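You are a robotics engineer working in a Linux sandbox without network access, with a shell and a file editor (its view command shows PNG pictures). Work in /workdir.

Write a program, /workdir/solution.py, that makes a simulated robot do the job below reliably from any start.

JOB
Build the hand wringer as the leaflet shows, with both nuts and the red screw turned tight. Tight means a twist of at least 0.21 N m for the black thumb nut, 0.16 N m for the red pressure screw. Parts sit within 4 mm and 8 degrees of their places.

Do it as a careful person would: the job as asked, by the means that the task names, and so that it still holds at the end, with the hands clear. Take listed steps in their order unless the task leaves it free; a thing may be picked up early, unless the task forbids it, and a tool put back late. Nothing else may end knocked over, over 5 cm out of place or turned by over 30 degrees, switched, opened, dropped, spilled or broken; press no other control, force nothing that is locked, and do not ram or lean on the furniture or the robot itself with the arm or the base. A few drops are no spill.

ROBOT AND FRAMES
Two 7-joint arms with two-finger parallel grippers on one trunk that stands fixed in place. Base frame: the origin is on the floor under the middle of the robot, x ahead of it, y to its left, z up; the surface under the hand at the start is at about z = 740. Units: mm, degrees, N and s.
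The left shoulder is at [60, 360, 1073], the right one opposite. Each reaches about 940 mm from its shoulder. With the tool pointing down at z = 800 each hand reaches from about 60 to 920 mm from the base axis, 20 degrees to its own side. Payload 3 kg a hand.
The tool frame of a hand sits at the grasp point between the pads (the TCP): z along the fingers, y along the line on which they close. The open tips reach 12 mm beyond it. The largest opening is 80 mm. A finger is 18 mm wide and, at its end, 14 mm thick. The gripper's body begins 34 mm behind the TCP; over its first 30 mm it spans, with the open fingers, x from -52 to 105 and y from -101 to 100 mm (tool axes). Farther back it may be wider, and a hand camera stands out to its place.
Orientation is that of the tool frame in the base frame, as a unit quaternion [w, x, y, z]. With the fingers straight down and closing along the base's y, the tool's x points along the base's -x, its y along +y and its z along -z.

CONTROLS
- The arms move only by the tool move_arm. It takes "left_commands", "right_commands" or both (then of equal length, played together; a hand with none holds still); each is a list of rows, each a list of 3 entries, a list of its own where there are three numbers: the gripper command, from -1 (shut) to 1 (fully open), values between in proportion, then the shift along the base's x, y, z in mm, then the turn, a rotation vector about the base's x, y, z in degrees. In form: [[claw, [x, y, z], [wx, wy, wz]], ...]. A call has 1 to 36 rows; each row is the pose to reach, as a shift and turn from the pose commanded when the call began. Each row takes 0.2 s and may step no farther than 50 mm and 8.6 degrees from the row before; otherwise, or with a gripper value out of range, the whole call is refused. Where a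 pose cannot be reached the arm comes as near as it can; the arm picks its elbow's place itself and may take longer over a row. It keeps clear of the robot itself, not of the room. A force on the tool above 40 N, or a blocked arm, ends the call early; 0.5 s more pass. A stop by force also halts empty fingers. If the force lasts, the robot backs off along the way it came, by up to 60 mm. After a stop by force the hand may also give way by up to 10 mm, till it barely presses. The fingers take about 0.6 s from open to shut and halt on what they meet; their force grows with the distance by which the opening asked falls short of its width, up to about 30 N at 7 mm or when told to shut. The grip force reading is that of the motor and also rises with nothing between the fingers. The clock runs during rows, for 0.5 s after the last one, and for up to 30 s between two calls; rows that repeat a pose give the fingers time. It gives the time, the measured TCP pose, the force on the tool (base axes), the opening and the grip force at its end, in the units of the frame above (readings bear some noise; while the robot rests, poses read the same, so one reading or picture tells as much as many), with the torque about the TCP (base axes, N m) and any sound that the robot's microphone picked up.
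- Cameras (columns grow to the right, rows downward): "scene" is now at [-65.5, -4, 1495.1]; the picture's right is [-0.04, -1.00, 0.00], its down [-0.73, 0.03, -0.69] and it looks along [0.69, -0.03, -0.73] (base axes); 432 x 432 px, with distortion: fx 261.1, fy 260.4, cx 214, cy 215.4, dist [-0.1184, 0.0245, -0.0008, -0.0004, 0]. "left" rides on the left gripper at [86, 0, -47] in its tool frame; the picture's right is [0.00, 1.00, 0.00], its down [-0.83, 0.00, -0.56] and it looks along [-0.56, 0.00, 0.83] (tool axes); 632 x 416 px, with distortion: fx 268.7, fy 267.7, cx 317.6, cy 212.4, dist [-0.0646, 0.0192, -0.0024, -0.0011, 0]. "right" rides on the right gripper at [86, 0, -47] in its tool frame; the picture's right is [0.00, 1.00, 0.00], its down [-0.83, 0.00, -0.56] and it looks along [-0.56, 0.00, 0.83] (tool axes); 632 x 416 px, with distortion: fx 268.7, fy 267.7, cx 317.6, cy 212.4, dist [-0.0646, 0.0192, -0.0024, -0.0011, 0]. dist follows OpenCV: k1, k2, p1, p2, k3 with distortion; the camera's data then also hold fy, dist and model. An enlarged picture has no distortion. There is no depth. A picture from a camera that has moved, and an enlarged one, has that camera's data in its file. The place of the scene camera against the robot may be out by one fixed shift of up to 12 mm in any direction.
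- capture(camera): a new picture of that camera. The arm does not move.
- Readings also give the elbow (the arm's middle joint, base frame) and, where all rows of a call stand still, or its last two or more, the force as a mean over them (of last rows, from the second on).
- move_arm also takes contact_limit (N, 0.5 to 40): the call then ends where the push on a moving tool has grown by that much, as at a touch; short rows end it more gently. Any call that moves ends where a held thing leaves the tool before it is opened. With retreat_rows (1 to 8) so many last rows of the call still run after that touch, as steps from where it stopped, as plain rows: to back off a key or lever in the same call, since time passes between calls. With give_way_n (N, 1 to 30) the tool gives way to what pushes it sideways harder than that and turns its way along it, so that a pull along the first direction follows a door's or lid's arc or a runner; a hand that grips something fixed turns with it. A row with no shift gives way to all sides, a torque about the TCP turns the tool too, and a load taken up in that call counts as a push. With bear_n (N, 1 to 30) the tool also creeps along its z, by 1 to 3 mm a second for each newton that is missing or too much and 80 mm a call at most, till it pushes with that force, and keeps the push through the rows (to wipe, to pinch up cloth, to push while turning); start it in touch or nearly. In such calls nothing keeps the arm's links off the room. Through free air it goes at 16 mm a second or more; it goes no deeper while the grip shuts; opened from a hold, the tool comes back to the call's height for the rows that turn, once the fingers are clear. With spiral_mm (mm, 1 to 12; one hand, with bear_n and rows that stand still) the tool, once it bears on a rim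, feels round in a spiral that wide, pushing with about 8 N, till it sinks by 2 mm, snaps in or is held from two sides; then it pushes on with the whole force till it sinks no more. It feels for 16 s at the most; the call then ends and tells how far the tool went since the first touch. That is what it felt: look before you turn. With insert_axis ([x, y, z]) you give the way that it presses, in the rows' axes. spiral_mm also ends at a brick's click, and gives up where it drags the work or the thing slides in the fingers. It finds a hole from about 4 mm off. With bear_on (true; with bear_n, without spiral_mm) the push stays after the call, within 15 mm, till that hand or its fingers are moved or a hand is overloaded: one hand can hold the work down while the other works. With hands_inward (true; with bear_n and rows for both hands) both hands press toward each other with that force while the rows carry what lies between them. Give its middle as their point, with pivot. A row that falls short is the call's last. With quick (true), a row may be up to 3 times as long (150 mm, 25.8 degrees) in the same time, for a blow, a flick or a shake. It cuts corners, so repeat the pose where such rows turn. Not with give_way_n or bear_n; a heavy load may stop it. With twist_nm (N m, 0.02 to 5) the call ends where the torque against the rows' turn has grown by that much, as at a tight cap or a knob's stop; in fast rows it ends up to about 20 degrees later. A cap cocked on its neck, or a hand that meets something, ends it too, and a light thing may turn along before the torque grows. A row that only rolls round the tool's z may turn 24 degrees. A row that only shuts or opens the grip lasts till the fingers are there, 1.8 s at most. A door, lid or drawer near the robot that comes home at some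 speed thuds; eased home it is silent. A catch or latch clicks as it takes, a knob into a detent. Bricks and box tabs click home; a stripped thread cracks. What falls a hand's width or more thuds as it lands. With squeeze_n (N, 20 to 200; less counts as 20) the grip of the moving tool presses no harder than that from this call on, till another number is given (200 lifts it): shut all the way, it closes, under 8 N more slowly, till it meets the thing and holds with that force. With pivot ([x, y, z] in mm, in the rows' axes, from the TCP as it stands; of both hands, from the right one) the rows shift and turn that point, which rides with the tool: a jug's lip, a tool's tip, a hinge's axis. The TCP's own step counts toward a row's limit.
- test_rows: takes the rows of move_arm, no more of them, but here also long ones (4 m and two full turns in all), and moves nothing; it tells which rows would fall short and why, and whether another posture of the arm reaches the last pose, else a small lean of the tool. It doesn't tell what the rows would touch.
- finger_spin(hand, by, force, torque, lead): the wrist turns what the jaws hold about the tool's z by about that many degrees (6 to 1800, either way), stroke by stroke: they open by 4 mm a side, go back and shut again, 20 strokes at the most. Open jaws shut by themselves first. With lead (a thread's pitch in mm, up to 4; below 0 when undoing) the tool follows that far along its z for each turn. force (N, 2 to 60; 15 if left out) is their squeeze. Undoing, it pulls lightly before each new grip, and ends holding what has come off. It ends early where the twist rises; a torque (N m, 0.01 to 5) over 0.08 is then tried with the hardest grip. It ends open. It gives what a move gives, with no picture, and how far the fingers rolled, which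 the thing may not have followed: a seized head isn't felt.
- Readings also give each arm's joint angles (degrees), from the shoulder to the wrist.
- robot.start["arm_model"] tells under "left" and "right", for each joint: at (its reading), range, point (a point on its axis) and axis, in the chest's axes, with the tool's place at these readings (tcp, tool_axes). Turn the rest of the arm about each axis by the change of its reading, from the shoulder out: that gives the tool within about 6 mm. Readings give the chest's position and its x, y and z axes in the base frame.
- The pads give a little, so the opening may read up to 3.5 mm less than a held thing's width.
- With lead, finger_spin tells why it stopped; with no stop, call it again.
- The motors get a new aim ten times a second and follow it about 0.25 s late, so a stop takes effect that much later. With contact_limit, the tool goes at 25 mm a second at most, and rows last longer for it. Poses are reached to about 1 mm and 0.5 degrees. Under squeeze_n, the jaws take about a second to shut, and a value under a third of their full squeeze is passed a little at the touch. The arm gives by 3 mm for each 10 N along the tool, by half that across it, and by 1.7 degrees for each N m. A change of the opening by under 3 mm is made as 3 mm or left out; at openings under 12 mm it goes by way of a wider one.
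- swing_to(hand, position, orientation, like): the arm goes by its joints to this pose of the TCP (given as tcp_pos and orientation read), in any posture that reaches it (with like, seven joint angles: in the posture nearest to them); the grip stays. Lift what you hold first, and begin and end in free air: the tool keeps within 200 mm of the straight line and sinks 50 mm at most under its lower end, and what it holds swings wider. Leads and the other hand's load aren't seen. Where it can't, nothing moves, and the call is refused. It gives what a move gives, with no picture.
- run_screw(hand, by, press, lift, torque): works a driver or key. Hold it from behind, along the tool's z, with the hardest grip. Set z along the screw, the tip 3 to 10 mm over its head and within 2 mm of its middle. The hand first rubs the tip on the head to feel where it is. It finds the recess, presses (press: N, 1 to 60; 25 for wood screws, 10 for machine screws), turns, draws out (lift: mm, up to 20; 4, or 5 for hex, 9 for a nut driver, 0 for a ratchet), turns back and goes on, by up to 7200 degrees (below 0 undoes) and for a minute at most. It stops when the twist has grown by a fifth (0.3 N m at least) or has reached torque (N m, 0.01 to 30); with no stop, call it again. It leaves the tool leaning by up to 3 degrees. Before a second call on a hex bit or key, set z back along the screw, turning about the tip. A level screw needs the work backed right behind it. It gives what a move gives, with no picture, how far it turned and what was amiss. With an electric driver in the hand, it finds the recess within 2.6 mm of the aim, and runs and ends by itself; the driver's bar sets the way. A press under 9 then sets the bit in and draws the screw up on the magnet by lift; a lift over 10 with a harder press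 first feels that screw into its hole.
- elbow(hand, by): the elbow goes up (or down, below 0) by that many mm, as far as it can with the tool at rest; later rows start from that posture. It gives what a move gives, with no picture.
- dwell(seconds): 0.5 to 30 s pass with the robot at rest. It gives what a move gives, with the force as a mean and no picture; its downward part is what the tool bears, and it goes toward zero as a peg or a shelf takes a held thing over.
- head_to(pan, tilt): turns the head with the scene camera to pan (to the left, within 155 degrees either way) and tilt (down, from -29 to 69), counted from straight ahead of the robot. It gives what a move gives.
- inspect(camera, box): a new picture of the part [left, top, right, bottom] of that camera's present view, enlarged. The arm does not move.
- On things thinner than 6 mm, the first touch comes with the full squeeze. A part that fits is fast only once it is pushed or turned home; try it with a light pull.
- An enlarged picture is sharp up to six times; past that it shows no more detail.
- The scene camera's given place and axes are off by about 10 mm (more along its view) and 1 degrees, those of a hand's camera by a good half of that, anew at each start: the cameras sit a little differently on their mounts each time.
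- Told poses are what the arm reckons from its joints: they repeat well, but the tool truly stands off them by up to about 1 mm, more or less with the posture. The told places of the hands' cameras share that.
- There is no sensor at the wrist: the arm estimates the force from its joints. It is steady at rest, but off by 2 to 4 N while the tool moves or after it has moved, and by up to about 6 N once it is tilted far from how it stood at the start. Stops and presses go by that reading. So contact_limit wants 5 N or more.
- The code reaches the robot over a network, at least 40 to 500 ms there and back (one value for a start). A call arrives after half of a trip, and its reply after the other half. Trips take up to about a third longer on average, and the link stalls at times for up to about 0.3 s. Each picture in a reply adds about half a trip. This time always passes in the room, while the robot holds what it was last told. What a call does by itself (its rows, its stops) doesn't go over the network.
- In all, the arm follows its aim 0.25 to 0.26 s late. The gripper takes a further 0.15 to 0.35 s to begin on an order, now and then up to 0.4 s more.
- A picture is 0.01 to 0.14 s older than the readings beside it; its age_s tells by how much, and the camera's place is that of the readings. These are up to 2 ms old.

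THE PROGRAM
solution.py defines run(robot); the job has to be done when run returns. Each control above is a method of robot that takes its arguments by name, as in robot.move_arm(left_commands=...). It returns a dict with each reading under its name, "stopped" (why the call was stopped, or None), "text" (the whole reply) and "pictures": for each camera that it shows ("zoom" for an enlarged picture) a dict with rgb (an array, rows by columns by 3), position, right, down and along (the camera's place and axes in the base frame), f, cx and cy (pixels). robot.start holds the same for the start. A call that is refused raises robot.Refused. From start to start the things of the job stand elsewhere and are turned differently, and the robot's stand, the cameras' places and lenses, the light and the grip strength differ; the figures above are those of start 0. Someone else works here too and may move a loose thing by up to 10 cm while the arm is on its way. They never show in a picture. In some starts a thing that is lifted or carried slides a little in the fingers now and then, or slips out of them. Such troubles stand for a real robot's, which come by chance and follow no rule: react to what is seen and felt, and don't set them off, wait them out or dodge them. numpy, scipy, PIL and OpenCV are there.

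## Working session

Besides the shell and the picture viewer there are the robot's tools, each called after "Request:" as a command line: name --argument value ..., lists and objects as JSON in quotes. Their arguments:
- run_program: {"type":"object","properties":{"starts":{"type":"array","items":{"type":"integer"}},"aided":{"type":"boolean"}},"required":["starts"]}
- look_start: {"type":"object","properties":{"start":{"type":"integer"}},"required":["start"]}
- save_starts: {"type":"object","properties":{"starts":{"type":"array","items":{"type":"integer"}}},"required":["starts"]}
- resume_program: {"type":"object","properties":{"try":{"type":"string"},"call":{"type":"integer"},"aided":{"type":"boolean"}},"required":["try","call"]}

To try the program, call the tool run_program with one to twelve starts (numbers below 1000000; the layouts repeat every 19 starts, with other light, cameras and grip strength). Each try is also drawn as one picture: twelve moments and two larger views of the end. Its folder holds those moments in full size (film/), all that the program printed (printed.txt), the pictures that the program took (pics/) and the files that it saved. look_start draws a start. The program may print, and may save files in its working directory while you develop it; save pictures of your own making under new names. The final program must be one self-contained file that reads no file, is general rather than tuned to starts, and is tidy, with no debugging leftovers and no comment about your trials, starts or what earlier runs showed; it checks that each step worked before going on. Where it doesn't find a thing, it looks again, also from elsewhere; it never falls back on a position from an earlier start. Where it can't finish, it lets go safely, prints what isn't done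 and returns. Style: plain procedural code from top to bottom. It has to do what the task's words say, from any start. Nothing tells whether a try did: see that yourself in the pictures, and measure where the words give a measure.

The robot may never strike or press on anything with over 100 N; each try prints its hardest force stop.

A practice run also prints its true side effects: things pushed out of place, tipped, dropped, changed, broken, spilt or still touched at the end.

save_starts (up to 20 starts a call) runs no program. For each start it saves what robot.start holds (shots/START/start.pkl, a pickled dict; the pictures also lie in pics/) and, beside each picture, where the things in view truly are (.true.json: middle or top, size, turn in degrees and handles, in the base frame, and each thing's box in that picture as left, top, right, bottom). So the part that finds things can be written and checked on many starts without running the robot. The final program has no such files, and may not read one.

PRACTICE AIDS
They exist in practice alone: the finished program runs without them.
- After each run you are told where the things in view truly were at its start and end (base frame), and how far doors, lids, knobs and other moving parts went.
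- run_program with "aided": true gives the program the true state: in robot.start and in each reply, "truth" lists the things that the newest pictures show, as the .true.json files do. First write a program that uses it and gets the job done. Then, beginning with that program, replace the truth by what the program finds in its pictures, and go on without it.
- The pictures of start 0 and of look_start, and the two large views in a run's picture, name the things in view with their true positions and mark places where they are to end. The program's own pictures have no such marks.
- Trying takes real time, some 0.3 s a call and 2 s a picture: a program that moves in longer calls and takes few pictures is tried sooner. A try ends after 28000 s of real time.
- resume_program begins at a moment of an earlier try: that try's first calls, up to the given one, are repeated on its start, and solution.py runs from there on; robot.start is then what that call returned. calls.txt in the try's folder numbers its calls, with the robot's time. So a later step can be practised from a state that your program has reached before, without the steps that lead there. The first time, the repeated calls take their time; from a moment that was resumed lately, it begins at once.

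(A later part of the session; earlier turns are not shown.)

```bash
cd /workdir && dev/S 029 && dev/F 029_start300 | tail -80
```

```text
300: gu|ro|c-10.8 bo|bo|ro|bl|bl|sp|SW sp|be|ba|T3:0.37 nu|LF N SW TF GF SW TF TF LF SW LF LF LF TF TF TF LF TF TF SW LF LF SW TF LF  t2088
301: gu|ro|c-11.3 bo|bo|ro|bl|bl|sp|SW sp|be|ba|T3:0.27 nu|T4:0.34 nu|g g g c-0.9 N PD T2:0.22 sc| t1666
302: gu|ro|c-11.4 bo|GF GF GF GF GF GF GF GF GF GF GF GF  t565
303: gu|ro|c-0.4 bo|bo|ro|bl|bl|N PD sp|sp|GF be|ba|T3:0.26 nu|T3:0.33 nu|g c2.5 N PD T2:0.24 sc| t1937
304: gu|ro|c-10.8 bo|bo|ro|bl|bl|sp|sp|be|ba|T3:0.38 nu|T3:0.3 nu|g c-1.0 T2:0.68 sc| t1783
305: gu|SLIP ro|c-11.0 bo|bo|ro|SLIP TF IF bl|bl|SLIP TF IF sp|GF LF sp|be|ba|T3:0.29 nu|T3:0.28 nu|g g c-1.7 T2:0.23 sc| t2100
306: gu|ro|c1.3 bo|bo|ro|bl|bl|sp|sp|be|ba|T3:0.35 nu|T3:0.38 nu|g g g c2.8 T2:0.3 sc| t1756
307: gu|ro|c4.6 bo|bo|ro|bl|bl|sp|N PD sp|be|ba|PD T4:0.34 nu|T3:0.53 nu|g c2.5 T2:0.27 sc| t1779
308: gu|ro|c-10.5 bo|bo|ro|bl|bl|sp|sp|be|ba|T3:0.27 nu|T3:0.31 nu|g c-1.7 T3:0.3 sc| t1528
309: gu|ro|c-10.6 LF LF LF bo|bo|ro|bl|bl|sp|sp|be|ba|T3:0.32 nu|T3:0.35 nu|g c-0.7 N PD SW IF PD T2:0.29 sc| t2200
310: gu|ro|c-3.0 bo|bo|ro|bl|bl|sp|N PD sp|be|ba|T3:0.32 nu|IF PD T4:0.38 nu|g c-0.4 N PD T2:0.33 sc| t1807
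311: gu|ro|c1.6 bo|bo|ro|bl|bl|sp|N PD sp|be|ba|N N PD T3:0.42 nu|T3:0.35 nu|g c-1.0 N PD GF GF GF GF GF GF T3:0.24 sc| t1968
 759.1 #444 measure True [-0.9 -0.1 169.4 0.1 -0.3 0.] in [1.2 -0.2 10.1 -9.4 8.3 89.5] 0.97 1.5
 759.1 #444 insert True 41.6
 772.0 #451 look pressure beam True [1.7 0.6 167.4 0.1 0.6 0.1] 0.73 3.1
 772.0 #451 DONE pressure beam [1.9 0.7]
 785.3 #458 look top bar True [-87.6 -341.8 7.7 -0.2 0.3 90.] 0.89 1.6
 785.3 #458 plan top bar right 1.2 w 59 73 pick [-72.6 -341.7 19.7 -0.3 0.1 -0.] put [-0. 15. 207.2 0. -0. 90.] 0.2
 797.8 #463 grasp True 58.7 [-91.3 -342. 7.7 -0.3 -0.2 -90.1] 0.64
 807.2 #468 measure True [-0.5 1.3 254.8 -0.2 0.8 0.2] in [0.4 13.9 14.2 -0.6 -0.6 89.7] 0.66 0.4
 810.0 #471 measure True [0.9 -0.2 227.5 -0.1 -0.3 0.2] in [0.3 13.5 14.7 -0.6 -0.6 89.8] 0.65 0.4
 811.6 #474 measure True [-1. 0. 226.9 0.4 0.2 -0.3] in [0.4 13.8 14.6 -0.5 -0.6 89.7] 0.66 0.3
 813.1 #477 measure True [0.6 -0.1 226.6 -0.2 -0. 0.] in [0.5 14.1 15.2 -0.7 -0.6 89.9] 0.66 0.4
 817.5 #481 measure True [0.3 0.6 195. -0.1 -0.1 -0.1] in [0.6 14. 15.1 -0.6 -0.5 89.8] 0.65 0.4
 817.5 #481 insert True 58.9
 829.8 #488 look top bar True [1.7 0.6 195.6 -0.1 -0.5 -0.] 0.78 2.2
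 829.8 #488 DONE top bar [1.7 0.5]
 840.4 #494 look thumb nut True [84.7 -340. 0.4 -0. 0. 4.4] 0.85 1.6
 840.4 #494 plan thumb nut right 0.6 w 27.5 41.5 pick [84.7 -340. 14.9 -0. 0. 49.4] put [22.3 127. 232. 0. -0. 120.] 2.3
 853.8 #500 grasp True 27.0 [84.7 -339.8 0.4 -0. 0. 49.6] 0.7
 863.5 #505 measure True [22.6 126.5 256.6 1.2 -0.6 120.] in [1.4 -0.4 14.9 0. 1. 0.] 0.87 0.3
 866.2 #508 measure True [22.1 127. 227.3 0. 0.1 120.] in [0.3 -0.3 15.2 0.1 1.1 0.] 0.84 0.2
 868.2 #511 measure True [22.1 127.4 218.7 -0.8 0.4 119.9] in [0.2 -0. 13.6 0.2 0.4 0.1] 0.9 0.5
 868.2 #511 insert True 26.8
 911.9 #512 finger_spin right [537.5, 128.2, 978.4] F [0.5, -2.1, -1.0] o 41.6 720.0 
 931.4 #526 borne 0.0 0.17 -66.1 978.5
 974.4 #527 finger_spin right [537.2, 128.7, 976.2] F [1.1, -2.0, 0.1] o 41.6 720.0 
 994.0 #541 borne 0.02 0.06 -64.6 976.7
1044.3 #542 finger_spin right [537.4, 128.1, 974.5] F [-0.5, -0.5, -2.4] o 41.6 646.0 the twist at the wrist rose to the torque asked for
1056.1 #551 borne 0.37 0.17 -64.0 975.0
1059.5 #553 tighten True
1068.0 #559 look thumb nut True [22.7 127.6 211.7 -0. 0. 121.5] 0.69 2.7
1068.0 #559 DONE thumb nut [0.7 0.]
1082.1 #566 look thumb nut True [29.4 -206.7 0.7 -0. -0. -94.4] 0.74 2.2
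1082.1 #566 plan thumb nut right 7.0 w 27.5 59.5 pick [29.4 -206.7 15.2 -0. 0. 70.6] put [-22.3 -127. 232. 0. -0. 105.] 3.5
1104.7 #572 grasp True 27.2 [27.1 -207.9 0.7 -0. 0. 70.6] 0.69
1106.7 #573 move_arm right [531.8, -207.3, 780.5] F [1.4, -1.9, -7.3] o 27.2 r7 touch
1128.4 #583 look thumb nut False [16.5 -207.5 17.5 0.1 0.6 70.4] 0.07 4.5
1168.6 #603 stock 13.9 [('thumb nut', None), ('pressure ', [97.0, -481.0, 27.0]), ('screw hol', [79.0, -430.0, 0.0])]
1200.9 #612 survey frame
1219.5 #622 survey frame
1219.5 #622 on frame False
1321.7 #666 look thumb nut True [-311.9 469.6 1.8 12.2 89.4 -12.2] 0.47 3.8
1321.7 #666 on table True
1321.7 #666 plan thumb nut None 1.0
1321.7 #666 plan thumb nut right 43.8 w 14.8 28.8 pick [-305.8 463.8 8.7 27.5 20.9 -102.8] put [-108.3 -280. 22.8 -9.4 9.4 -89.5] 1.1
1344.7 #671 swing_to right [3.4, -14.5, 0.1, 118.4, 0.2, 76.3, 3.5] 
1349.3 #672 TRAVEL FAILED right [210.52 464.47 812.38 -126.25 -95.72 -33.83] [299. 251.9 935. -105.5 -131.62 -29.73]
1349.3 #672 grasp False 28.9 [-311.9 469.6 1.8 34.9 83.2 11.3] 0.47
1359.1 #676 swing_to right [3.9, -14.7, -0.4, 118.7, 0.1, 75.9, 3.4] 
1363.7 #677 TRAVEL FAILED right [200.71 407.81 837.98 -101.95 121.5 23.34] [229.5 344.7 873.4 -95.74 129.86 23.07]
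1373.4 #683 TRAVEL FAILED right [164.36 428.97 837.98 -53.12 145.95 12.16] [224.3 418.6 844.7 -127.43 104.9 25.55]
1373.4 #683 look thumb nut False [-311.9 469.6 1.8 34.9 83.2 11.3] 0.47 1.5
1407.5 #698 swing_to right [1.9, -14.7, 1.5, 118.6, 0.3, 75.9, 3.5] 
1420.1 #706 stock 12.9 [('thumb nut', None), ('pressure ', [97.0, -481.0, 27.0]), ('screw hol', [79.0, -430.0, 1.0])]
1451.3 #715 survey frame
1469.7 #725 survey frame
1469.7 #725 on frame False
1571.4 #770 look thumb nut False [-289.5 442. 11.4 -48.7 79.5 48.1] 0.45 3.4
1583.3 #775 look thumb nut False [423.9 -98.6 7. -119.5 8.8 125.] 0.51 0.6
1629.8 #797 look thumb nut False [69.5 -512.1 -14. 10. -10.3 -147.5] 0.33 4.2
1705.1 #836 on table False
1740.4 #855 stock 12.0 [('thumb nut', None), ('pressure ', [97.0, -481.0, 26.0]), ('screw hol', [80.0, -430.0, 0.0])]
1771.5 #865 survey frame
1790.0 #875 survey frame
1790.0 #875 on frame False
1865.5 #906 TRAVEL FAILED left [212. -292.97 855.74 -87.28 -151.17 -4.74] [215.6 -278.3 880.5 -87.61 -151.09 -5.07]
1870.2 #909 TRAVEL FAILED left [218.53 -292.92 855.74 -153.03 -88.35 -8.3] [216.4 -284.1 896.5 -119.19 -129.22 -5.28]
1874.1 #913 TRAVEL FAILED left [221.84 -298.56 855.74 -179.74 -0. -9.75] [216.8 -285.1 900.2 -126.47 -122.76 -5.29]
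1874.1 #913 look thumb nut False [-305.5 -299.3 5.8 -2.2 128.4 -1.1] 0.17 1.7
1878.2 #917 TRAVEL FAILED left [646.88 332.33 950.05 -112.58 -134.16 -6.11] [217. -285.1 900.2 -126.47 -122.76 -5.29]
1882.3 #921 TRAVEL FAILED left [606.05 298.24 950.05 -30.19 -171.23 -1.64] [217. -285.1 900.2 -126.47 -122.76 -5.29]
1897.7 #927 swing_to left [3.6, -14.7, 0.0, 118.7, 0.2, 75.9, 3.5] 
1964.0 #959 look thumb nut False [68.9 -512. -13.9 -5.1 -7.5 -0.3] 0.32 3.8
2040.5 #999 look thumb nut False [-303.7 420. 5.6 104.8 2.2 -145.4] 0.39 3.1
2070.6 #1012 move_arm left [870.7, 532.9, 871.0] F [0.1, -0.7, 0.0] o 79.4 r16 force on the tool passed its limit at 43 N (the readings are from after the stop)
2077.0 #1014 swing_to left [4.4, -14.6, -0.7, 118.6, -0.4, 76.0, 3.9] 
2080.1 #1015 move_arm left [867.3, 522.3, 874.3] F [-2.7, -2.4, 1.1] o 79.4 r13 force on the tool passed its limit at 343 N (the readings are from after the stop)
2080.1 #1015 TRAVEL FAILED left [872.73 524.71 870.28 -78.35 135.7 17.94] [867.3 522.3 874.3 -77.29 137.61 18.43]
2080.1 #1015 look thumb nut False [424.2 633.1 2.4 138.5 15.8 -97.6] 0.21 2.6
2080.1 #1015 on table False
2088.8 #1019 end cpu 407.958666438
```

```bash
cd /workdir && cat src/e_motion.py src/h_locate.py
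```

```text
# ---------------------------------------------------------------- reach and clearance

DOWN = turn(180 * Y)
MARGINS = (1.5, 3, 6, 11, 18)
TOUCH = 7


class Unfinished(Exception):
    """The job cannot go on."""


def forearm_poses(arm, wrist, forearm, hinge):
    poses = np.tile(np.eye(4), (len(wrist), 1, 1))
    poses[:, :3] = np.stack([-forearm, -arm.side * hinge, arm.side * np.cross(forearm, hinge), wrist], axis=2)
    return poses


def posture(arm, tools):
    """For a stack of tool poses, with the elbow up: the forearm's poses and the strain, infinite if out of reach."""
    along = tools[:, :3, 2]
    flange = tools[:, :3, 3] - 207 * along
    forearm = unit(flange - arm.shoulder)
    for _ in range(6):
        ahead = forearm + 0.18 * unit(flange - arm.shoulder)
        ahead = unit(ahead - along * dot(ahead, along)[:, None])
        wrist = flange - 88 * ahead
        span, line = norm(wrist - arm.shoulder, axis=1), unit(wrist - arm.shoulder)
        bend = np.arccos(np.clip((span ** 2 + 392.8 ** 2 - 326.6 ** 2) / (2 * 392.8 * span), -1, 1)) + np.radians(12.1)
        forearm = np.cos(bend)[:, None] * line - np.sin(bend)[:, None] * unit(Z - line * line[:, 2:])
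    hinge = np.cross(ahead, along)
    roll = np.degrees(np.arctan2(-arm.side * dot(tools[:, :3, 0], hinge), -dot(tools[:, :3, 0], ahead)))
    roll = (roll + 225) % 360 - 225
    lean = angle(hinge, np.cross(Z, line))
    strain = (span - 660).clip(0) / 30 + np.abs(roll + 45) / 400 + lean / 60 + (lean - 60).clip(0) / 5
    able = (span > 250) & (span < 704) & (roll > -200) & (roll < 108) & (lean < 100) & (dot(forearm, ahead) > 0.1)
    return forearm_poses(arm, wrist, forearm, hinge), np.where(able, strain, np.inf)


def forearm_now(arm):
    """The forearm's pose as the readings show it."""
    link = arm.tool @ turn(arm.side * arm.joints[6] * Z)
    wrist, hinge = apply(link, (88, 0, -207)), link[:3, 1]
    forearm = apply(turn(12.1 * unit(np.cross(arm.elbow - arm.shoulder, wrist - arm.elbow))), wrist - arm.elbow)
    return forearm_poses(arm, wrist[None], unit(forearm - hinge * dot(forearm, hinge))[None], hinge[None])[0]


def hand_bodies(tool, opening):
    fingers = [Record(shape=FINGER, pose=tool @ turn(a * Z) @ shift(y=opening / 2)) for a in (0, 180)]
    return fingers + [Record(shape=PALM, pose=tool)]


def known(job, *without):
    return [body for body in job.bodies if body.pose is not None and not any(body is other for other in without)]


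def terrain(job, *without):
    """Height maps of the table with all things on it, 1 mm to a cell, widened by each of the margins."""
    origin = job.board.pose[:2, 3] - (550, 800)
    heights = np.full((1600, 1100), job.board.pose[2, 3] - BOARD_HEIGHT, np.float32)
    for body in known(job, *without):
        pose = shift(*-origin) @ body.pose
        for piece in body.shape.solids:
            points, planes = apply(pose, piece.corners), piece.planes @ inverse(pose)
            cells = points[:, :2].round().clip(0, (1099, 1599)).astype(np.int32)
            low, size = cells.min(0), np.ptp(cells, axis=0) + 1
            footprint = cv2.fillConvexPoly(np.zeros(size[::-1], np.uint8), cv2.convexHull(cells - low), 1)
            cells, roof = np.argwhere(footprint.T) + low, planes[planes[:, 2] > 0.05]
            tops = (-(cells @ roof[:, :2].T + roof[:, 3]) / roof[:, 2]).min(1).clip(None, points[:, 2].max())
            heights[cells[:, 1], cells[:, 0]] = np.maximum(heights[cells[:, 1], cells[:, 0]], tops)
    discs = [cv2.getStructuringElement(cv2.MORPH_ELLIPSE, (2 * int(margin) + 1,) * 2) for margin in MARGINS]
    return Record(origin=origin, maps=np.dstack([cv2.dilate(heights, disc) for disc in discs]))


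def headroom(land, poses, points):
    """For each pose and each margin: how far the lowest of the points stays above the height map."""
    world = np.float32(poses[:, :3, :3]) @ np.float32(points.T) + np.float32(poses[:, :3, 3:])
    column = (world[:, 0] - land.origin[0] + 0.5).astype(int).clip(0, land.maps.shape[1] - 1)
    row = (world[:, 1] - land.origin[1] + 0.5).astype(int).clip(0, land.maps.shape[0] - 1)
    return (world[:, 2, :, None] - land.maps[row, column]).min(1)


def stance_cost(land, arm, tools, openings=None):
    """How awkward each tool pose is for the arm; infinite if out of reach or in collision. Without openings
    the fingers are left out."""
    forearms, cost = posture(arm, tools)
    tilt = angle(tools[:, :3, 2], -Z)
    cost = np.where(tilt < 72, cost + tilt / 25, np.inf)
    for pose in arm.balked:
        cost += 5 * np.exp(-norm((tools - pose) / (0.6, 0.6, 0.6, 150), axis=(1, 2)) ** 2)
    able = np.flatnonzero(np.isfinite(cost))
    for some in np.array_split(able, len(able) // 300 + 1):
        clear = headroom(land, tools[some], PALM_SKIN)[:, 1:] > MARGINS[1:]
        clear &= headroom(land, forearms[some], FOREARM_SKIN)[:, [-2, -1, -1, -1]] > 8
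        for side in (0, 180) if openings is not None else ():
            fingers = tools[some] @ turn(side * Z)
            fingers[:, :3, 3] += fingers[:, :3, 1] * openings[some, None] / 2
            clear &= headroom(land, fingers, FINGER_SKIN)[:, :-1] > 1
        cost[some] += np.array([np.inf, 4, 1.5, 0.4, 0])[clear.sum(1)]
    return cost


def between(arm, start, goal, step):
    """Tool poses from start to goal, turning the way round that the wrist allows."""
    ends = []
    for pose in (start, goal):
        lean = swing(-Z, pose[:3, 2])
        yaw = arm.side * turn_vector(turn(-lean) @ pose @ DOWN)[2]
        ends.append(np.r_[pose[:3, 3], lean, arm.side * ((yaw + 245) % 360 - 245)])
    change = ends[1] - ends[0]
    count = int(max(norm(change[:3]) / step, (norm(change[3:6]) + abs(change[6])) / 8)) + 1
    stops = [ends[0] + change * k / count for k in range(1, count + 1)]
    return [shift(*stop[:3]) @ turn(stop[3:6]) @ turn(stop[6] * Z) @ DOWN for stop in stops]


def route(land, arm, goal):
    """Tool poses up, across and down towards the goal, as far as they are clear in any posture of the arm;
    None if there is no way."""
    fingers = [apply(turn(a * Z) @ shift(y=y), FINGER.corners) for a in (0, 180) for y in (10, 40)]
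    points, step, clearance = np.vstack([PALM_SKIN, SWEEP_SKIN, *fingers]), 45, 14
    if arm.held is not None:
        points, step, clearance = np.vstack([points, apply(arm.hold, skin(arm.held.shape, 12))]), 30, 28
    low = shift(z=max(0, 14 - headroom(land, goal[None], points)[0, -1])) @ goal
    for height in np.arange(max(min(arm.tool[2, 3], low[2, 3]), land.maps[0, 0, 0] + 105), 1200, 12):
        a, b = (shift(z=max(0, height - pose[2, 3])) @ pose for pose in (arm.tool, low))
        if headroom(land, np.array([a] + between(arm, a, b, 18)), points)[:, -1].min() > clearance:
            legs = [(c, d) for c, d in ((arm.tool, a), (a, b), (b, low)) if not np.allclose(c, d)]
            return [pose for c, d in legs for pose in between(arm, c, d, step) + [d]] + [low]
    return None


# ---------------------------------------------------------------- moving

def read(job, reply):
    for arm in job.arms:
        if arm.name + '_tcp_pos' in reply:
            arm.tool = shift(*reply[arm.name + '_tcp_pos'])
            arm.tool[:3, :3] = Rotation.from_quat(np.roll(reply[arm.name + '_orientation'], -1)).as_matrix()
            arm.gap, arm.moment = reply[arm.name + '_opening'], np.array(reply[arm.name + '_moment'])
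            arm.joints, arm.elbow = np.array(reply[arm.name + '_joint angles']), np.array(reply[arm.name + '_elbow'])
            if arm.held is not None:
                arm.held.pose = arm.tool @ arm.hold


def order(job, control, **arguments):
    reply = getattr(job.robot, control)(**arguments)
    read(job, reply)
    return reply


def drive(job, arm, poses, **options):
    """Takes the tool through the poses; tells whether it got through without a stop."""
    for first in range(0, len(poses), 20):
        some = poses[first:first + 20]
        rows = [[float(arm.opening) / 40 - 1, (pose[:3, 3] - arm.tool[:3, 3]).tolist(),
                 turn_vector(pose @ inverse(arm.tool)).tolist()] for pose in some]
        try:
            reply = order(job, 'move_arm', **{arm.name + '_commands': rows}, **options)
        except job.robot.Refused:
            return False
        short = inverse(some[-1]) @ arm.tool
        if reply['stopped'] or norm(short[:3, 3]) > 8 or norm(turn_vector(short)) > 4:
            return False
    return True


def slide(job, arm, goal, step, **options):
    return drive(job, arm, between(arm, arm.tool, goal, step), **options)


def feel(job, arm, goal, step=3, via=()):
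    """Moves slowly and stops at a touch; tells whether it got there."""
    poses = [arm.tool, *via]
    return drive(job, arm, poses[1:] + between(arm, poses[-1], goal, step), contact_limit=TOUCH)


def set_fingers(job, arm, opening):
    arm.opening = min(opening, 80)
    drive(job, arm, [arm.tool], squeeze_n=150)


def holding(arm):
    return arm.gap > arm.width - 7


def has_room(land, arm, goal):
    """Whether the forearm, as it stands now, stays clear when the tool goes down to the goal."""
    pose = shift(*goal[:3, 3] - arm.tool[:3, 3]) @ forearm_now(arm)
    return headroom(land, pose[None], FOREARM_SKIN)[0, 2] > 2


def unwind(job, arm):
    """Lifts the hand over everything and swings the arm back into its usual posture."""
    slide(job, arm, shift(z=max(0, 1170 - arm.tool[2, 3])) @ arm.tool, 25)
    if arm.tool[2, 3] > 1030:
        with suppress(job.robot.Refused):
            order(job, 'swing_to', hand=arm.name, position=[540, 330 * arm.side, 1180], orientation=[0, 0, 1, 0],
                  like=arm.usual_joints)


def travel(job, arm, goal, further=0):
    """Takes the tool over everything to a goal in free air, with the other arm out of the way; tells whether
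    it got there with room to go down so much further."""
    other = job.arms[arm is job.arms[0]]
    if goal is not arm.park and norm(other.tool[:3, 3] - other.park[:3, 3]) > 100:
        travel(job, other, other.park)
    land = terrain(job, arm.held)
    for again in (False, True):
        if again or abs(arm.joints[2]) > 75 or abs(arm.joints[4]) > 110:
            unwind(job, arm)
        poses = route(land, arm, goal)
        if poses is None or not drive(job, arm, poses):
            if arm.held is not None and not holding(arm):
                return False
            continue
        if abs(dot(arm.elbow - arm.shoulder, unit(np.cross(forearm_now(arm)[:3, 3] - arm.shoulder, Z)))) > 20:
            with suppress(job.robot.Refused):
                order(job, 'elbow', hand=arm.name, by=200)
        if has_room(land, arm, shift(z=-further) @ goal):
            if norm(goal[:3, 3] - arm.tool[:3, 3]) < 3 or feel(job, arm, goal, 10):
                return True
            break
    arm.balked.append(goal)
    return False


# ---------------------------------------------------------------- taking pictures

def photograph(job, camera, points, border=15):
    """An enlarged picture of the points with a border (mm) round them."""
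    lens = camera.lens
    carrier = np.eye(4) if camera.arm is None else camera.arm.tool
    local = apply(inverse(carrier @ camera.place @ camera.mount), points)
    flat = (local[:, :2] / local[:, 2:].clip(40)).clip(-1.4, 1.4)
    square = dot(flat, flat)[:, None]
    distortion = 1 + lens['dist'][0] * square + lens['dist'][1] * square ** 2
    pixels = flat * distortion * lens['f'] + (lens['cx'], lens['cy'])
    size = np.array(lens['rgb'].shape[1::-1])
    border = border * lens['f'] / local[:, 2:].clip(40)
    low, high = (pixels - border).min(0).clip(0, size), (pixels + border).max(0).clip(0, size)
    half = size * max(((high - low) / size).max(), 1 / 6) / 2
    centre = ((low + high) / 2).clip(half, size - half)
    window = np.r_[centre - half, centre + half].round().astype(int).tolist()
    data = order(job, 'inspect', camera=camera.name, box=window)['pictures']['zoom']
    hands = [body for arm in job.arms for body in hand_bodies(arm.tool, arm.gap)]
    forearms = [Record(shape=FOREARM, pose=forearm_now(arm)) for arm in job.arms]
    return make_picture(data, camera.mount, camera.gain, hands + forearms)


def viewpoint(arm, target, distance, heading, slant):
    """The tool pose that points the hand camera at a target, along a heading and so far off the vertical."""
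    place = arm.camera.place
    pose = turn(heading * Z) @ turn((angle(place[:3, 2], Z) - slant) * Y) @ DOWN
    return shift(*(target - apply(pose @ place, distance * Z))) @ pose


def rough_gain(rgb):
    """Gains that give the bright part of a picture, which is the table, its slightly cool grey."""
    pixels = rgb[rgb.max(2) < 250].astype(np.float32)
    bright = pixels[pixels.sum(1) >= np.percentile(pixels.sum(1), 70)]
    return np.insert(np.exp((-0.025, 0.055) - np.median(hue(bright), axis=0)), 1, 1)


def balance_white(job, camera, pictures):
    """Sets the camera's gains so that the board shows its known blue."""
    spots = apply(job.frame.pose, list(product(range(-110, 111, 8), range(-430, 431, 8), [0])))
    spots = [(picture, project(picture, spots)) for picture in pictures]
    hues = np.vstack([hue(sample(picture.rgb, at[None])[0][in_picture(picture, at)]) for picture, at in spots])
    wanted = found = 0.9 * HUES[BLUE, :2]
    for width in (0.12, 0.1, 0.06, 0.04, 0.03):
        found = np.average(hues, axis=0, weights=np.exp(-dot(hues - found, hues - found) / width ** 2) + 1e-12)
    gain = np.float32(np.insert(np.exp((wanted - found) / 0.9), 1, 1))
    camera.gain = camera.gain * gain
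    for picture in pictures:
        for level in picture.levels:
            level *= gain


# ---------------------------------------------------------------- finding a part again

def best_view(job, part, pictures):
    """The arm and the tool pose that show a part best, from another side than the pictures do."""
    land, bodies, points, target = terrain(job), [part] + known(job, part), probes(part)[::3], middle(part)
    near = 170 + norm(part.shape.high - part.shape.low) / 3
    best = np.inf, None, None
    for arm in [picture.arm for picture in pictures[:1]] or job.arms:
        tools = np.array([viewpoint(arm, target, distance, heading * arm.side, slant) for distance, heading, slant
                          in product((near, near + 70), range(-180, 61, 20), (10, 28, 45, 60))])
        costs = stance_cost(land, arm, shift(z=-25) @ tools, np.full(len(tools), 80))
        for tool, cost in zip(tools[np.isfinite(costs)], costs[np.isfinite(costs)]):
            eye = apply(tool, arm.camera.place[:3, 3])
            hidden = (cast(eye, unit(points - eye), bodies + hand_bodies(tool, 80)).owner != 0).mean()
            effort = norm(tool[:3, 3] - arm.tool[:3, 3]) / 500 + norm(turn_vector(tool @ inverse(arm.tool))) / 250
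            repeat = sum(max(0, 60 - angle(target - eye, picture.pose[:3, 2])) for picture in pictures)
            cost = cost / 2 + 8 * hidden + norm(target - eye) / 70 + effort + repeat / 8
            if cost < best[0]:
                best = cost, arm, tool
    return best[1:]


def wringer(job):
    return [job.frame] + [part for part in job.parts if part.seat is not None]


def follow_frame(job):
    """Checks whether a push has shifted the frame, and if so finds it again with all that is in it."""
    trial, sliding = Record(shape=job.frame.shape, pose=job.frame.pose), (8, 8, 0.01, 0.01, 0.01, 3)
    picture = photograph(job, job.scene, corners(job.frame), 40)
    fit([picture], [trial], known(job, job.frame), [freedom([trial], sliding)], (12, 8, 5, 3, 2))
    if np.abs(corners(trial) - corners(job.frame)).max() > 3.3:
        pictures = survey_frame(job, job.arms[0])
        fit(pictures, wringer(job), known(job), [freedom(wringer(job), sliding, job.frame.pose)], (20, 12, 8, 5, 3, 2))


def rescore(pictures, part, others, score, pose):
    """Scores a pose again, allowing that the pictures disagree with each other by a fraction of a mm."""
    pictures, trial = [Record(**vars(picture)) for picture in pictures], Record(shape=part.shape, pose=pose)
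    fit(pictures, [trial], others, [freedom([picture], (0.4, 0.02)) for picture in pictures], (3, 2, 1.5))
    return max(score, rating(pictures, part, others, trial)), pose


def recognise(job, part, pictures):
    """The best score and pose for a part in close pictures of where it should be."""
    others = known(job, part)
    score, pose = refine(pictures, part, others, part.pose, NEAR)
    if score < 0.65 + 0.1 * part.small:
        floor = max(corners(part)[:, 2].min(), job.board.pose[2, 3])
        higher = [refine(pictures, part, others, shift(z=z) @ part.pose, NEAR) for z in np.arange(8, part.drop + 9, 8)]
        pose = best_of([(score + 0.1, pose), search(pictures, part, others, middle(part), 30, floor), *higher])[1]
    score, pose = rescore(pictures, part, others, *refine(pictures, part, others, pose, NEAR[2:]))
    if part.small:
        level = refine(pictures, part, others, settled(part, pose), NEAR[1:], level=True)
        level_score, level_pose = rescore(pictures, part, others, *level)
        if level_score > score - 0.12:
            return max(score, level_score), level_pose
    return score, pose


def add_view(job, body, pictures):
    """Adds to the pictures of a body one from a new side."""
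    arm, tool = best_view(job, body, pictures)
    if arm is not None and travel(job, arm, tool):
        picture = photograph(job, arm.camera, corners(body), 25)
        picture.arm = arm
        fit([picture], wringer(job), known(job), [freedom([picture], (0.7, 0.02))], (4, 2.5, 1.5))
        pictures.append(picture)


def look_closely(job, part):
    """Looks from two sides, if need be from three, at where a part should be; tells whether it is there."""
    pictures = []
    for _ in range(3):
        add_view(job, part, pictures)
        if len(pictures) > 1:
            score, pose = recognise(job, part, pictures)
            if score > SURE + 0.1 * (len(pictures) < 3):
                part.pose = pose
                return True
    return False


def confirm(job, part, pose):
    """Tells whether a part is seen at a pose; if it is not, its place counts as unknown."""
    part.pose = pose
    if pose is not None and not look_closely(job, part):
        part.pose = None
    return part.pose is not None


def look_on_board(job, part):
    """Goes over the board again, checking all loose things; tells whether the part turned up."""
    pictures = [picture for arm in job.arms for picture in survey_board(job, arm)]
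    for loose in job.parts:
        if loose.seat is None and loose.pose is not None:
            score, pose = refine(pictures, loose, known(job, loose), loose.pose, NEAR)
            loose.pose = pose if score > SURE else None
    take_stock(job, pictures)
    return confirm(job, part, part.pose)


def look_on_frame(job, part):
    """Searches the wringer, level by level; tells whether the part turned up."""
    pictures, centre = [picture for arm in job.arms for picture in survey_frame(job, arm)], job.frame.pose[:3, 3]
    floors = centre[2] + np.array([11, 94, 135, 175, 205])
    score, pose = best_of(search(pictures, part, known(job), centre, 160, floor) for floor in floors)
    return score > SURE and confirm(job, part, pose)


def look_on_table(job, part):
    """Searches the table patch by patch, from the part's first place outwards; tells whether it turned up."""
    form = shape([box((-120, 120), (-120, 120), (0, 15), ROOM)])
    patches = [Record(shape=form, pose=job.frame.pose @ shift(x, y))
               for x, y in product((-140, 140, 420), range(-560, 561, 280))]
    start = np.mean([job.frame.pose] + part.homes[:1], axis=0)
    for patch in sorted(patches, key=lambda patch: norm(middle(patch) - start[:3, 3])):
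        pictures = []
        for _ in range(2):
            add_view(job, patch, pictures)
        if pictures:
            score, pose = search(pictures, part, known(job), middle(patch), 170, patch.pose[2, 3])
            if score > SURE - 0.1 and confirm(job, part, pose):
                return True
    return False


def locate(job, part):
    """Finds a part: where it was left, or else by ever wider searches."""
    follow_frame(job)
    if confirm(job, part, part.pose):
        return
    for _ in range(2):
        if look_on_board(job, part) or look_on_frame(job, part) or look_on_table(job, part):
            return
    raise Unfinished(f'the {part.name} is nowhere to be seen')
```

```bash
cd /workdir && cat src/i_plan.py src/j_handle.py
```

```text
# ---------------------------------------------------------------- choosing a grip

def plan(job, part, holds, goals, goal_costs, play=None):
    """The cheapest way to take a part from where it lies to one of the goals, or None.
    With a play, the fingers need room to open by that much at the goal."""
    land, best = terrain(job, part), None
    picks = np.array([part.pose @ same @ grip.start for grip in holds for same in part.alike])
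    openings = np.repeat([grip.opening for grip in holds], len(part.alike))
    for arm in job.arms:
        costs = stance_cost(land, arm, picks, openings).reshape(len(holds), -1)
        costs += max(0, -arm.side * part.pose[1, 3] - 60) / 100 + np.array([[grip.cost] for grip in holds])
        for k in np.argsort(costs.min(1)):
            if costs[k].min() >= (best.cost if best else np.inf):
                break
            grip = holds[k]
            tools = goals @ grip.pose
            totals = costs[k].min() + goal_costs(land, arm, tools)
            totals += stance_cost(land, arm, tools, None if play is None else np.full(len(tools), grip.width + play))
            if totals.min() < (best.cost if best else np.inf):
                best = Record(cost=totals.min(), arm=arm, grip=grip, same=part.alike[costs[k].argmin()],
                              goal=goals[totals.argmin()])
    return best


def spin_cost(land, arm, tools):
    """How awkward a stroke of half a turn is from each tool pose."""
    return np.max([stance_cost(land, arm, tools @ turn(a * Z)) for a in (0, 60, 120, 180)], axis=0)


def plan_seating(job, part, seat):
    goals = np.array([shift(z=part.drop) @ seat @ same for same in part.alike + [turn(a * Y) for a in part.rolls]])

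    def goal_costs(land, arm, tools):
        costs = 2.0 * (np.arange(len(tools)) >= len(part.alike))
        if part.pitch:
            same_side = (tools[:, :3, 0] @ -X).clip(0)
            costs += 2 * same_side + 0.4 * spin_cost(land, arm, tools).clip(0, 5)
        return costs

    return plan(job, part, part.grips, goals, goal_costs, 0 if part.small else None)


def resting_places(job, part):
    """Poses in which a part can be put down on a free patch of the board, and their costs: upright is cheapest,
    then lying with its top away from the robot."""
    land, floor = terrain(job, part), job.frame.pose[2, 3]
    room = cv2.distanceTransform(np.uint8(land.maps[..., 0] < floor + 8), cv2.DIST_L2, 3)
    flat = cv2.distanceTransform(np.uint8(np.abs(land.maps[..., 0] - floor) < 3), cv2.DIST_L2, 3)
    spots = apply(job.frame.pose, list(product(range(-170, 81, 15), range(-400, 401, 20), [0])))
    columns, rows = (spots[:, :2] - land.origin).round().astype(int).T
    merits = room[rows, columns].clip(0, 130) + 4 * flat[rows, columns].clip(0, 45) - np.abs(spots[:, 1]) / 8
    goals, costs, body = [], [], skin(part.shape, 10)
    for side in (1, -1):
        spot = spots[np.argmax(merits - 1000 * (side * spots[:, 1] < 40))]
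        for rest, axis, lean, spin in product(part.rests, (X, Y), (0, 12, -12, 22, -22), ALL_ROUND[::2]):
            if (lean == 0 and axis is Y) or (lean != 0 and not part.small):
                continue
            pose = spin @ turn(lean * axis) @ rest @ shift(*-part.shape.middle)
            goals.append(shift(*spot) @ pose)
            costs.append(angle(rest[:3, 2], Z) / 6 + abs(lean) / 8 + 2 * (1 - pose[0, 2])
                         + norm(spot - middle(part)) / 200)
    goals = np.array(goals)
    sunk = headroom(land, goals, body)
    goals[:, 2, 3] -= sunk[:, 0]
    lowest = (goals[:, 2, :3] @ body.T).min(1) + goals[:, 2, 3]
    return goals, np.where(lowest + sunk[:, 0] - sunk[:, -1] < floor + 8, costs + (lowest - floor) / 2, np.inf)


def makeshift_grips(part, seed):
    """Several variants of each grip, turned by a few degrees, which the closing fingers square up again,
    and on a long part moved towards an end."""
    reach = max(0, part.shape.solids[0].corners[:, 1].max() - 42)
    limits = np.array([9, 6, 7.5, 0]) if part.small else np.array([4, 12, 2, reach])
    changes = np.random.default_rng(seed).uniform(-limits, limits, (max(4 * len(part.grips), 900), 4))
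    return [Record(**dict(vars(grip), pose=shift(y=change[3]) @ grip.pose @ turn(change[1] * Y),
                          start=shift(y=change[3]) @ grip.start @ turn(change[:3]),
                          cost=grip.cost + abs(change[0]) / 5 + abs(change[3]) / 10))
            for grip, change in zip(cycle(part.grips), changes)]


def plan_regrip(job, part):
    """How to move a part to a free patch of the board, if need be out of a tight corner; or None."""
    goals, costs = resting_places(job, part)
    move = plan(job, part, part.grips, goals, lambda *_: costs, 14)
    for seed in range(4):
        move = move or plan(job, part, makeshift_grips(part, seed), goals, lambda *_: costs, 14)
    return move


def plan_spin(job, part):
    """How to take a threaded part from straight above."""
    land = terrain(job, part)
    grip = min(part.grips, key=lambda grip: grip.cost + angle(grip.pose[:3, 2], -Z) - 0.4 * grip.pose[2, 3])
    tools = part.pose @ np.array(part.alike) @ grip.pose
    costs = np.array([spin_cost(land, arm, tools) + norm(arm.tool[:3, 3] - part.pose[:3, 3]) / 500 for arm in job.arms])
    side, k = np.unravel_index(costs.argmin(), costs.shape)
    return Record(arm=job.arms[side], grip=grip, same=part.alike[k]) if np.isfinite(costs.min()) else None


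# ---------------------------------------------------------------- handling a part

HOVER = 55
SLIPS = ([turn(a * Y) for a in (0, 12, -12, 25, -25, 45, -45)]
         + [shift(x, 0, z) for x, z in ((0, 8), (9, 0), (-9, 0), (18, 0), (-18, 0))])
NUDGES = [(0, 0), (0, 0), (0.8, 0), (-0.8, 0), (0, 0.8), (0, -0.8), (0, 0)]


def above(tool):
    """The pose from which the tool comes down with the fingers passing on both sides of a part."""
    return shift(*HOVER * unit(Z - tool[:3, 1] * tool[2, 1])) @ tool


def let_go(job, arm, opening):
    arm.held = None
    set_fingers(job, arm, opening)
    slide(job, arm, above(arm.tool), 9)
    arm.opening = 80


def grasp(job, part, move):
    """Checks from just above that the part is still there, comes down and closes; tells whether it is held."""
    arm, grip = move.arm, move.grip
    part.pose = part.pose @ move.same
    arm.opening = grip.opening
    if travel(job, arm, above(part.pose @ grip.start), HOVER):
        picture = photograph(job, arm.camera, corners(part), 12)
        trial = Record(shape=part.shape, pose=part.pose)
        sliding = freedom([trial], (3, 3, 0.02, 0.01, 0.01, 2), shift(*middle(part)))
        fit([picture], [trial], known(job, part), [sliding], NEAR)
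        if support([picture], trial, known(job, part)) > SURE / 2 and norm(middle(trial) - middle(part)) < 5:
            part.pose = trial.pose
            tool = part.pose @ grip.start
            feel(job, arm, tool, via=between(arm, arm.tool, above(tool), 5))
            if norm(arm.tool[:3, 3] - tool[:3, 3]) < 3:
                set_fingers(job, arm, 0)
                if abs(arm.gap - grip.width) < 4:
                    arm.held, arm.hold, arm.width, arm.seen = part, inverse(grip.pose), arm.gap, None
                    return True
            arm.balked.append(tool)
            let_go(job, arm, grip.opening)
    arm.opening = 80
    return False


def measure(job, arm, host):
    """Finds how the held part sits against its host, with the hand's and the head's camera; tells whether it could.
    How it sits in the fingers is worked out at first sight, and again when it no longer looks the same."""
    part, pose = arm.held, arm.held.pose
    others = known(job, part)
    region = np.vstack([corners(part), corners(part) - 14 * Z])
    near, far = pictures = [photograph(job, arm.camera, region, 12), photograph(job, job.scene, region, 25)]
    part.pose = pose if arm.seen is None else near.pose @ arm.seen

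    def cameras():
        # From over the threads too little of the frame is in sight to tell the hand's height.
        spread = (0.8, 0.8, 0.1 if part.pitch else 0.8, 0.1, 0.1, 0.1)
        return [freedom([near, part], spread, shift(*arm.tool[:3, 3])), freedom([far], (1.5, 0.1))]

    def in_hand(share):
        return [freedom([part], np.multiply((4, 0.3, 4, 0.2, 5, 0.2), share), arm.tool),
                freedom([part], np.multiply(part.spread, share / 12))]

    fit(pictures, [host] + [part] * (arm.seen is not None), [part] + others, cameras(), (5, 3, 2, 1.5))
    start = part.pose
    results = [(0 if arm.seen is None else support(pictures, part, others) + 0.2, start)]
    for slip in SLIPS:
        part.pose = arm.tool @ slip @ inverse(arm.tool) @ start
        fit(pictures, [part], others, in_hand(1), (9, 6, 4, 2.5, 1.5))
        results.append((support(pictures, part, others) + 0.1 * (slip is SLIPS[0]), part.pose))
        if best_of(results)[0] > 0.75:
            break
    part.pose = best_of(results)[1]
    if part.pose is not start:
        fit(pictures, [part, host], [part] + others, in_hand(0.5) + cameras(), (3, 2, 1.5, 1, 1))
    if max(support(pictures, part, others), support([near], part, others)) < SURE - 0.15:
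        part.pose = pose
        return False
    arm.hold, arm.seen = inverse(arm.tool) @ part.pose, inverse(near.pose) @ part.pose
    return True


def line_up(job, arm, goal, host):
    """Brings the held part to a goal in free air, by sight; tells whether it is still held and seen."""
    part = arm.held
    ends = np.outer((1, -1), Y) * part.shape.high[1]
    for _ in range(3):
        if not (holding(arm) and measure(job, arm, host)):
            return False
        target = nearest(part, goal)
        if np.abs((apply(target, ends) - apply(part.pose, ends)) * (1, 1, 0.25)).max() < 0.4:
            break
        feel(job, arm, target @ inverse(arm.hold))
    return True


def reachable_seat(job, arm, seat):
    """The seat, tilted as little as it takes to leave room for the hand as it now holds the part; or None."""
    part = arm.held
    foot = apply(seat, part.shape.middle) - Z * part.shape.middle[2]
    seats = [turn_about(foot, share * part.cant * arm.tool[:3, 1]) @ seat for share in (0, 0.5, -0.5, 1, -1)]
    tools = np.array([shift(z=part.drop + 2.5) @ nearest(part, pose) @ inverse(arm.hold) for pose in seats])
    able = np.isfinite(stance_cost(terrain(job, part), arm, tools))
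    return seats[able.argmax()] if able.any() else None


def insert(job, arm, seat, host):
    """Takes the held part down to its seat, stage by stage; tells whether it got there."""
    part = arm.held
    heights = part.stages + [part.drop - 1]
    arrived = travel(job, arm, shift(z=heights[0] + 30) @ seat @ inverse(arm.hold))
    if not (arrived and holding(arm) and measure(job, arm, host)):
        return False
    seat = reachable_seat(job, arm, seat)
    if seat is None:
        return False
    feel(job, arm, shift(z=heights[0]) @ nearest(part, seat) @ inverse(arm.hold), 5)
    stage, nudges = 0, list(NUDGES)
    while nudges and line_up(job, arm, shift(*nudges[0], heights[stage]) @ seat, host):
        feel(job, arm, shift(*nudges[0], heights[stage + 1]) @ nearest(part, seat) @ inverse(arm.hold))
        through = misfit(part, shift(z=heights[stage + 1]) @ seat)[0] < 4
        if through and stage + 2 < len(heights):
            stage += 1
            continue
        if through and holding(arm) and measure(job, arm, host):
            ends = np.outer((1, -1), Y) * part.shape.high[1]
            if (apply(part.pose, ends) - apply(nearest(part, seat), ends))[:, 2].max() < part.drop + 3:
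                return True
        nudges.pop(0)
        slide(job, arm, shift(z=heights[stage] + nearest(part, seat)[2, 3] - part.pose[2, 3]) @ arm.tool, 5)
    return False


def put_down(job, arm):
    """Sets the held part on a free patch of the board or back where it was easy to take, and lets go."""
    part, over = arm.held, False
    goals, costs = resting_places(job, part)
    goals = np.array([*goals, *part.homes])
    costs = np.append(costs.clip(0, 30), [20 * part.small] * len(part.homes))
    for _ in range(7):
        if not holding(arm):
            break
        tools = goals @ inverse(arm.hold)
        stances = stance_cost(terrain(job, part), arm, tools, np.full(len(tools), arm.gap + 8))
        turns = norm(turn_vector(tools @ inverse(arm.tool)), axis=1)
        ways = norm((tools - arm.tool)[:, :2, 3], axis=1) / 15 + turns / 8
        best = np.argmin(costs + stances.clip(0, 35) + over * ways)
        if over and ways[best] < 3.5:
            feel(job, arm, shift(z=-1) @ tools[best], via=between(arm, arm.tool, shift(z=24) @ tools[best], 5))
            if norm((arm.tool - tools[best])[:3, 3]) < 12:
                break
            costs[best], over = costs[best] + 15, False
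        else:
            over = travel(job, arm, shift(z=45) @ tools[best]) and holding(arm)
            if over:
                measure(job, arm, job.board)
    else:
        if holding(arm):
            feel(job, arm, shift(z=job.board.pose[2, 3] - corners(part)[:, 2].min()) @ arm.tool, 5)
    lost = not holding(arm)
    let_go(job, arm, arm.width + 14)
    if lost:
        part.pose = None


def twist_borne(job, arm, enough):
    """Grips what lies between the fingers, winds it on in small steps until it resists enough, and lets go.
    Gives the twist that it bore: the change in the wrist's moment as the fingers open, which has no bias."""
    start = arm.tool
    set_fingers(job, arm, 0)
    slack = arm.moment
    for _ in range(8):
        drive(job, arm, [arm.tool @ turn(roll * Z) for roll in (2, 4)])
        if dot(slack - arm.moment, start[:3, 2]) > enough:
            break
    wound = arm.moment
    set_fingers(job, arm, arm.width + 14)
    borne = dot(arm.moment - wound, start[:3, 2])
    slide(job, arm, start, 3)
    return borne


def tighten(job, arm, goal):
    """Spins the held part down its thread and lets go; tells whether it has borne more than the twist asked for."""
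    part, arm.held = arm.held, None
    start, lowest = arm.tool, (goal @ inverse(arm.hold))[2, 3] + 1
    turns, borne, wanted = 0, 0, part.torque + 0.05
    while borne < wanted and turns < (part.drop + 8) / part.pitch + 2:
        if borne < wanted / 2:
            reply = order(job, 'finger_spin', hand=arm.name, by=720, lead=part.pitch, force=25, torque=wanted)
            turns += max(reply['fingers rolled'] / 360, 1)
            set_fingers(job, arm, arm.width + 14)
        else:
            turns += 0.5
        slide(job, arm, shift(z=max(lowest - start[2, 3], -turns * part.pitch)) @ start, 3)
        borne = twist_borne(job, arm, wanted + 0.04)
    let_go(job, arm, arm.width + 16)
    part.pose = nearest(part, goal)
    return borne >= wanted


def coaxial(job, arm):
    """Whether the held part can be spun just as it is held."""
    off_axis = norm(inverse(arm.hold)[:2, 3])
    return (angle(arm.tool[:3, 2], -Z) < 3 and off_axis < 1.5
            and np.isfinite(spin_cost(terrain(job, arm.held), arm, arm.tool[None])[0]))


def install(job, part, seat):
    """Works on one part until it is seen in its seat and, if it has a thread, has been felt tight."""
    host = next((other for other in job.parts if other.name == part.host), job.frame)
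    tight, awkward = not part.pitch, 11
    for _ in range(12):
        locate(job, part)
        goal = host.pose @ (seat if host is job.frame else inverse(host.seat) @ seat)
        if tight and seated(part, goal):
            break
        off_thread, tilt = misfit(part, shift(z=part.drop / 2) @ goal)
        if part.pitch and off_thread < part.drop / 2 + 4 and tilt < 15:
            part.pose = turn_about(middle(part), swing(part.pose[:3, 2], Z)) @ part.pose
            move = plan_spin(job, part)
            tight = move is not None and grasp(job, part, move) and tighten(job, move.arm, goal)
            continue
        move = direct = plan_seating(job, part, goal)
        if direct is None or direct.cost > awkward:
            move = plan_regrip(job, part) or direct
        if move is None and tight and seated(part, goal, 1.2):
            break
        if move is None:
            raise Unfinished(f'the {part.name} cannot be gripped where it lies')
        if move is direct and not part.homes:
            part.homes = [part.pose @ same for same in part.alike]
        arm = move.arm
        if not grasp(job, part, move):
            continue
        lifted = slide(job, arm, above(arm.tool), 5, contact_limit=18)
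        if lifted and move is direct and insert(job, arm, shift(z=-part.drop) @ move.goal, host):
            if part.pitch and coaxial(job, arm):
                tight = tighten(job, arm, goal)
            else:
                let_go(job, arm, arm.width + part.release)
                part.pose = part.pose if part.pitch else goal
        elif not holding(arm):
            let_go(job, arm, arm.width)
            part.pose = None
        elif lifted:
            put_down(job, arm)
            awkward += 4
        else:
            let_go(job, arm, move.grip.opening)
    else:
        raise Unfinished(f'the {part.name} would not go into its place')
    part.seat = seat
    rest_on_seat(job, part)


def hang_crank(job, tolerance):
    """Turns the crank roller, by its body or by its handle, until the crank hangs straight down."""
    roller = next(part for part in job.parts if part.name == 'crank roller')
    for _ in range(4):
        found = look_closely(job, roller)
        rest_on_seat(job, roller)
        if not found or angle(roller.pose[:3, 2], Z) < tolerance:
            return
        wanted = roller.pose[:3, 1] * dot(roller.pose[:3, 1], swing(roller.pose[:3, 2], Z))
        goals = np.array([turn_about(roller.pose[:3, 3], share * wanted) @ roller.pose for share in (1, 0.5)])
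        move = plan(job, roller, roller.grips + CRANK_GRIPS, goals, lambda *_: np.array([0, 5]), 0)
        if move is None:
            return
        change = move.goal @ inverse(roller.pose)
        if grasp(job, roller, move):
            feel(job, move.arm, change @ move.arm.tool, 1)
            let_go(job, move.arm, move.grip.opening)


def run(robot):
    job = set_up(robot)
    try:
        get_to_know(job)
        for sort in job.kit:
            for seat in sort.seats:
                spare = [part for part in job.parts if part.name == sort.name and part.seat is None]
                install(job, min(spare, key=lambda part: np.inf if part.pose is None else -abs(part.pose[2, 2])), seat)
            if sort.name == 'crank roller':
                hang_crank(job, 15)
            if sort.name == 'thumb nut':
                hang_crank(job, 4.5)
    except (Unfinished, robot.Refused) as trouble:
        print('Stopped:', trouble)
    for arm in job.arms if job.frame.pose is not None else ():
        with suppress(Unfinished, robot.Refused):
            if arm.held is not None:
                put_down(job, arm)
            travel(job, arm, arm.park)
    missing = [part.name for part in job.parts if part.grips and part.seat is None]
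    print('Not done: ' + ', '.join(missing) if missing else 'The wringer is built.')
```

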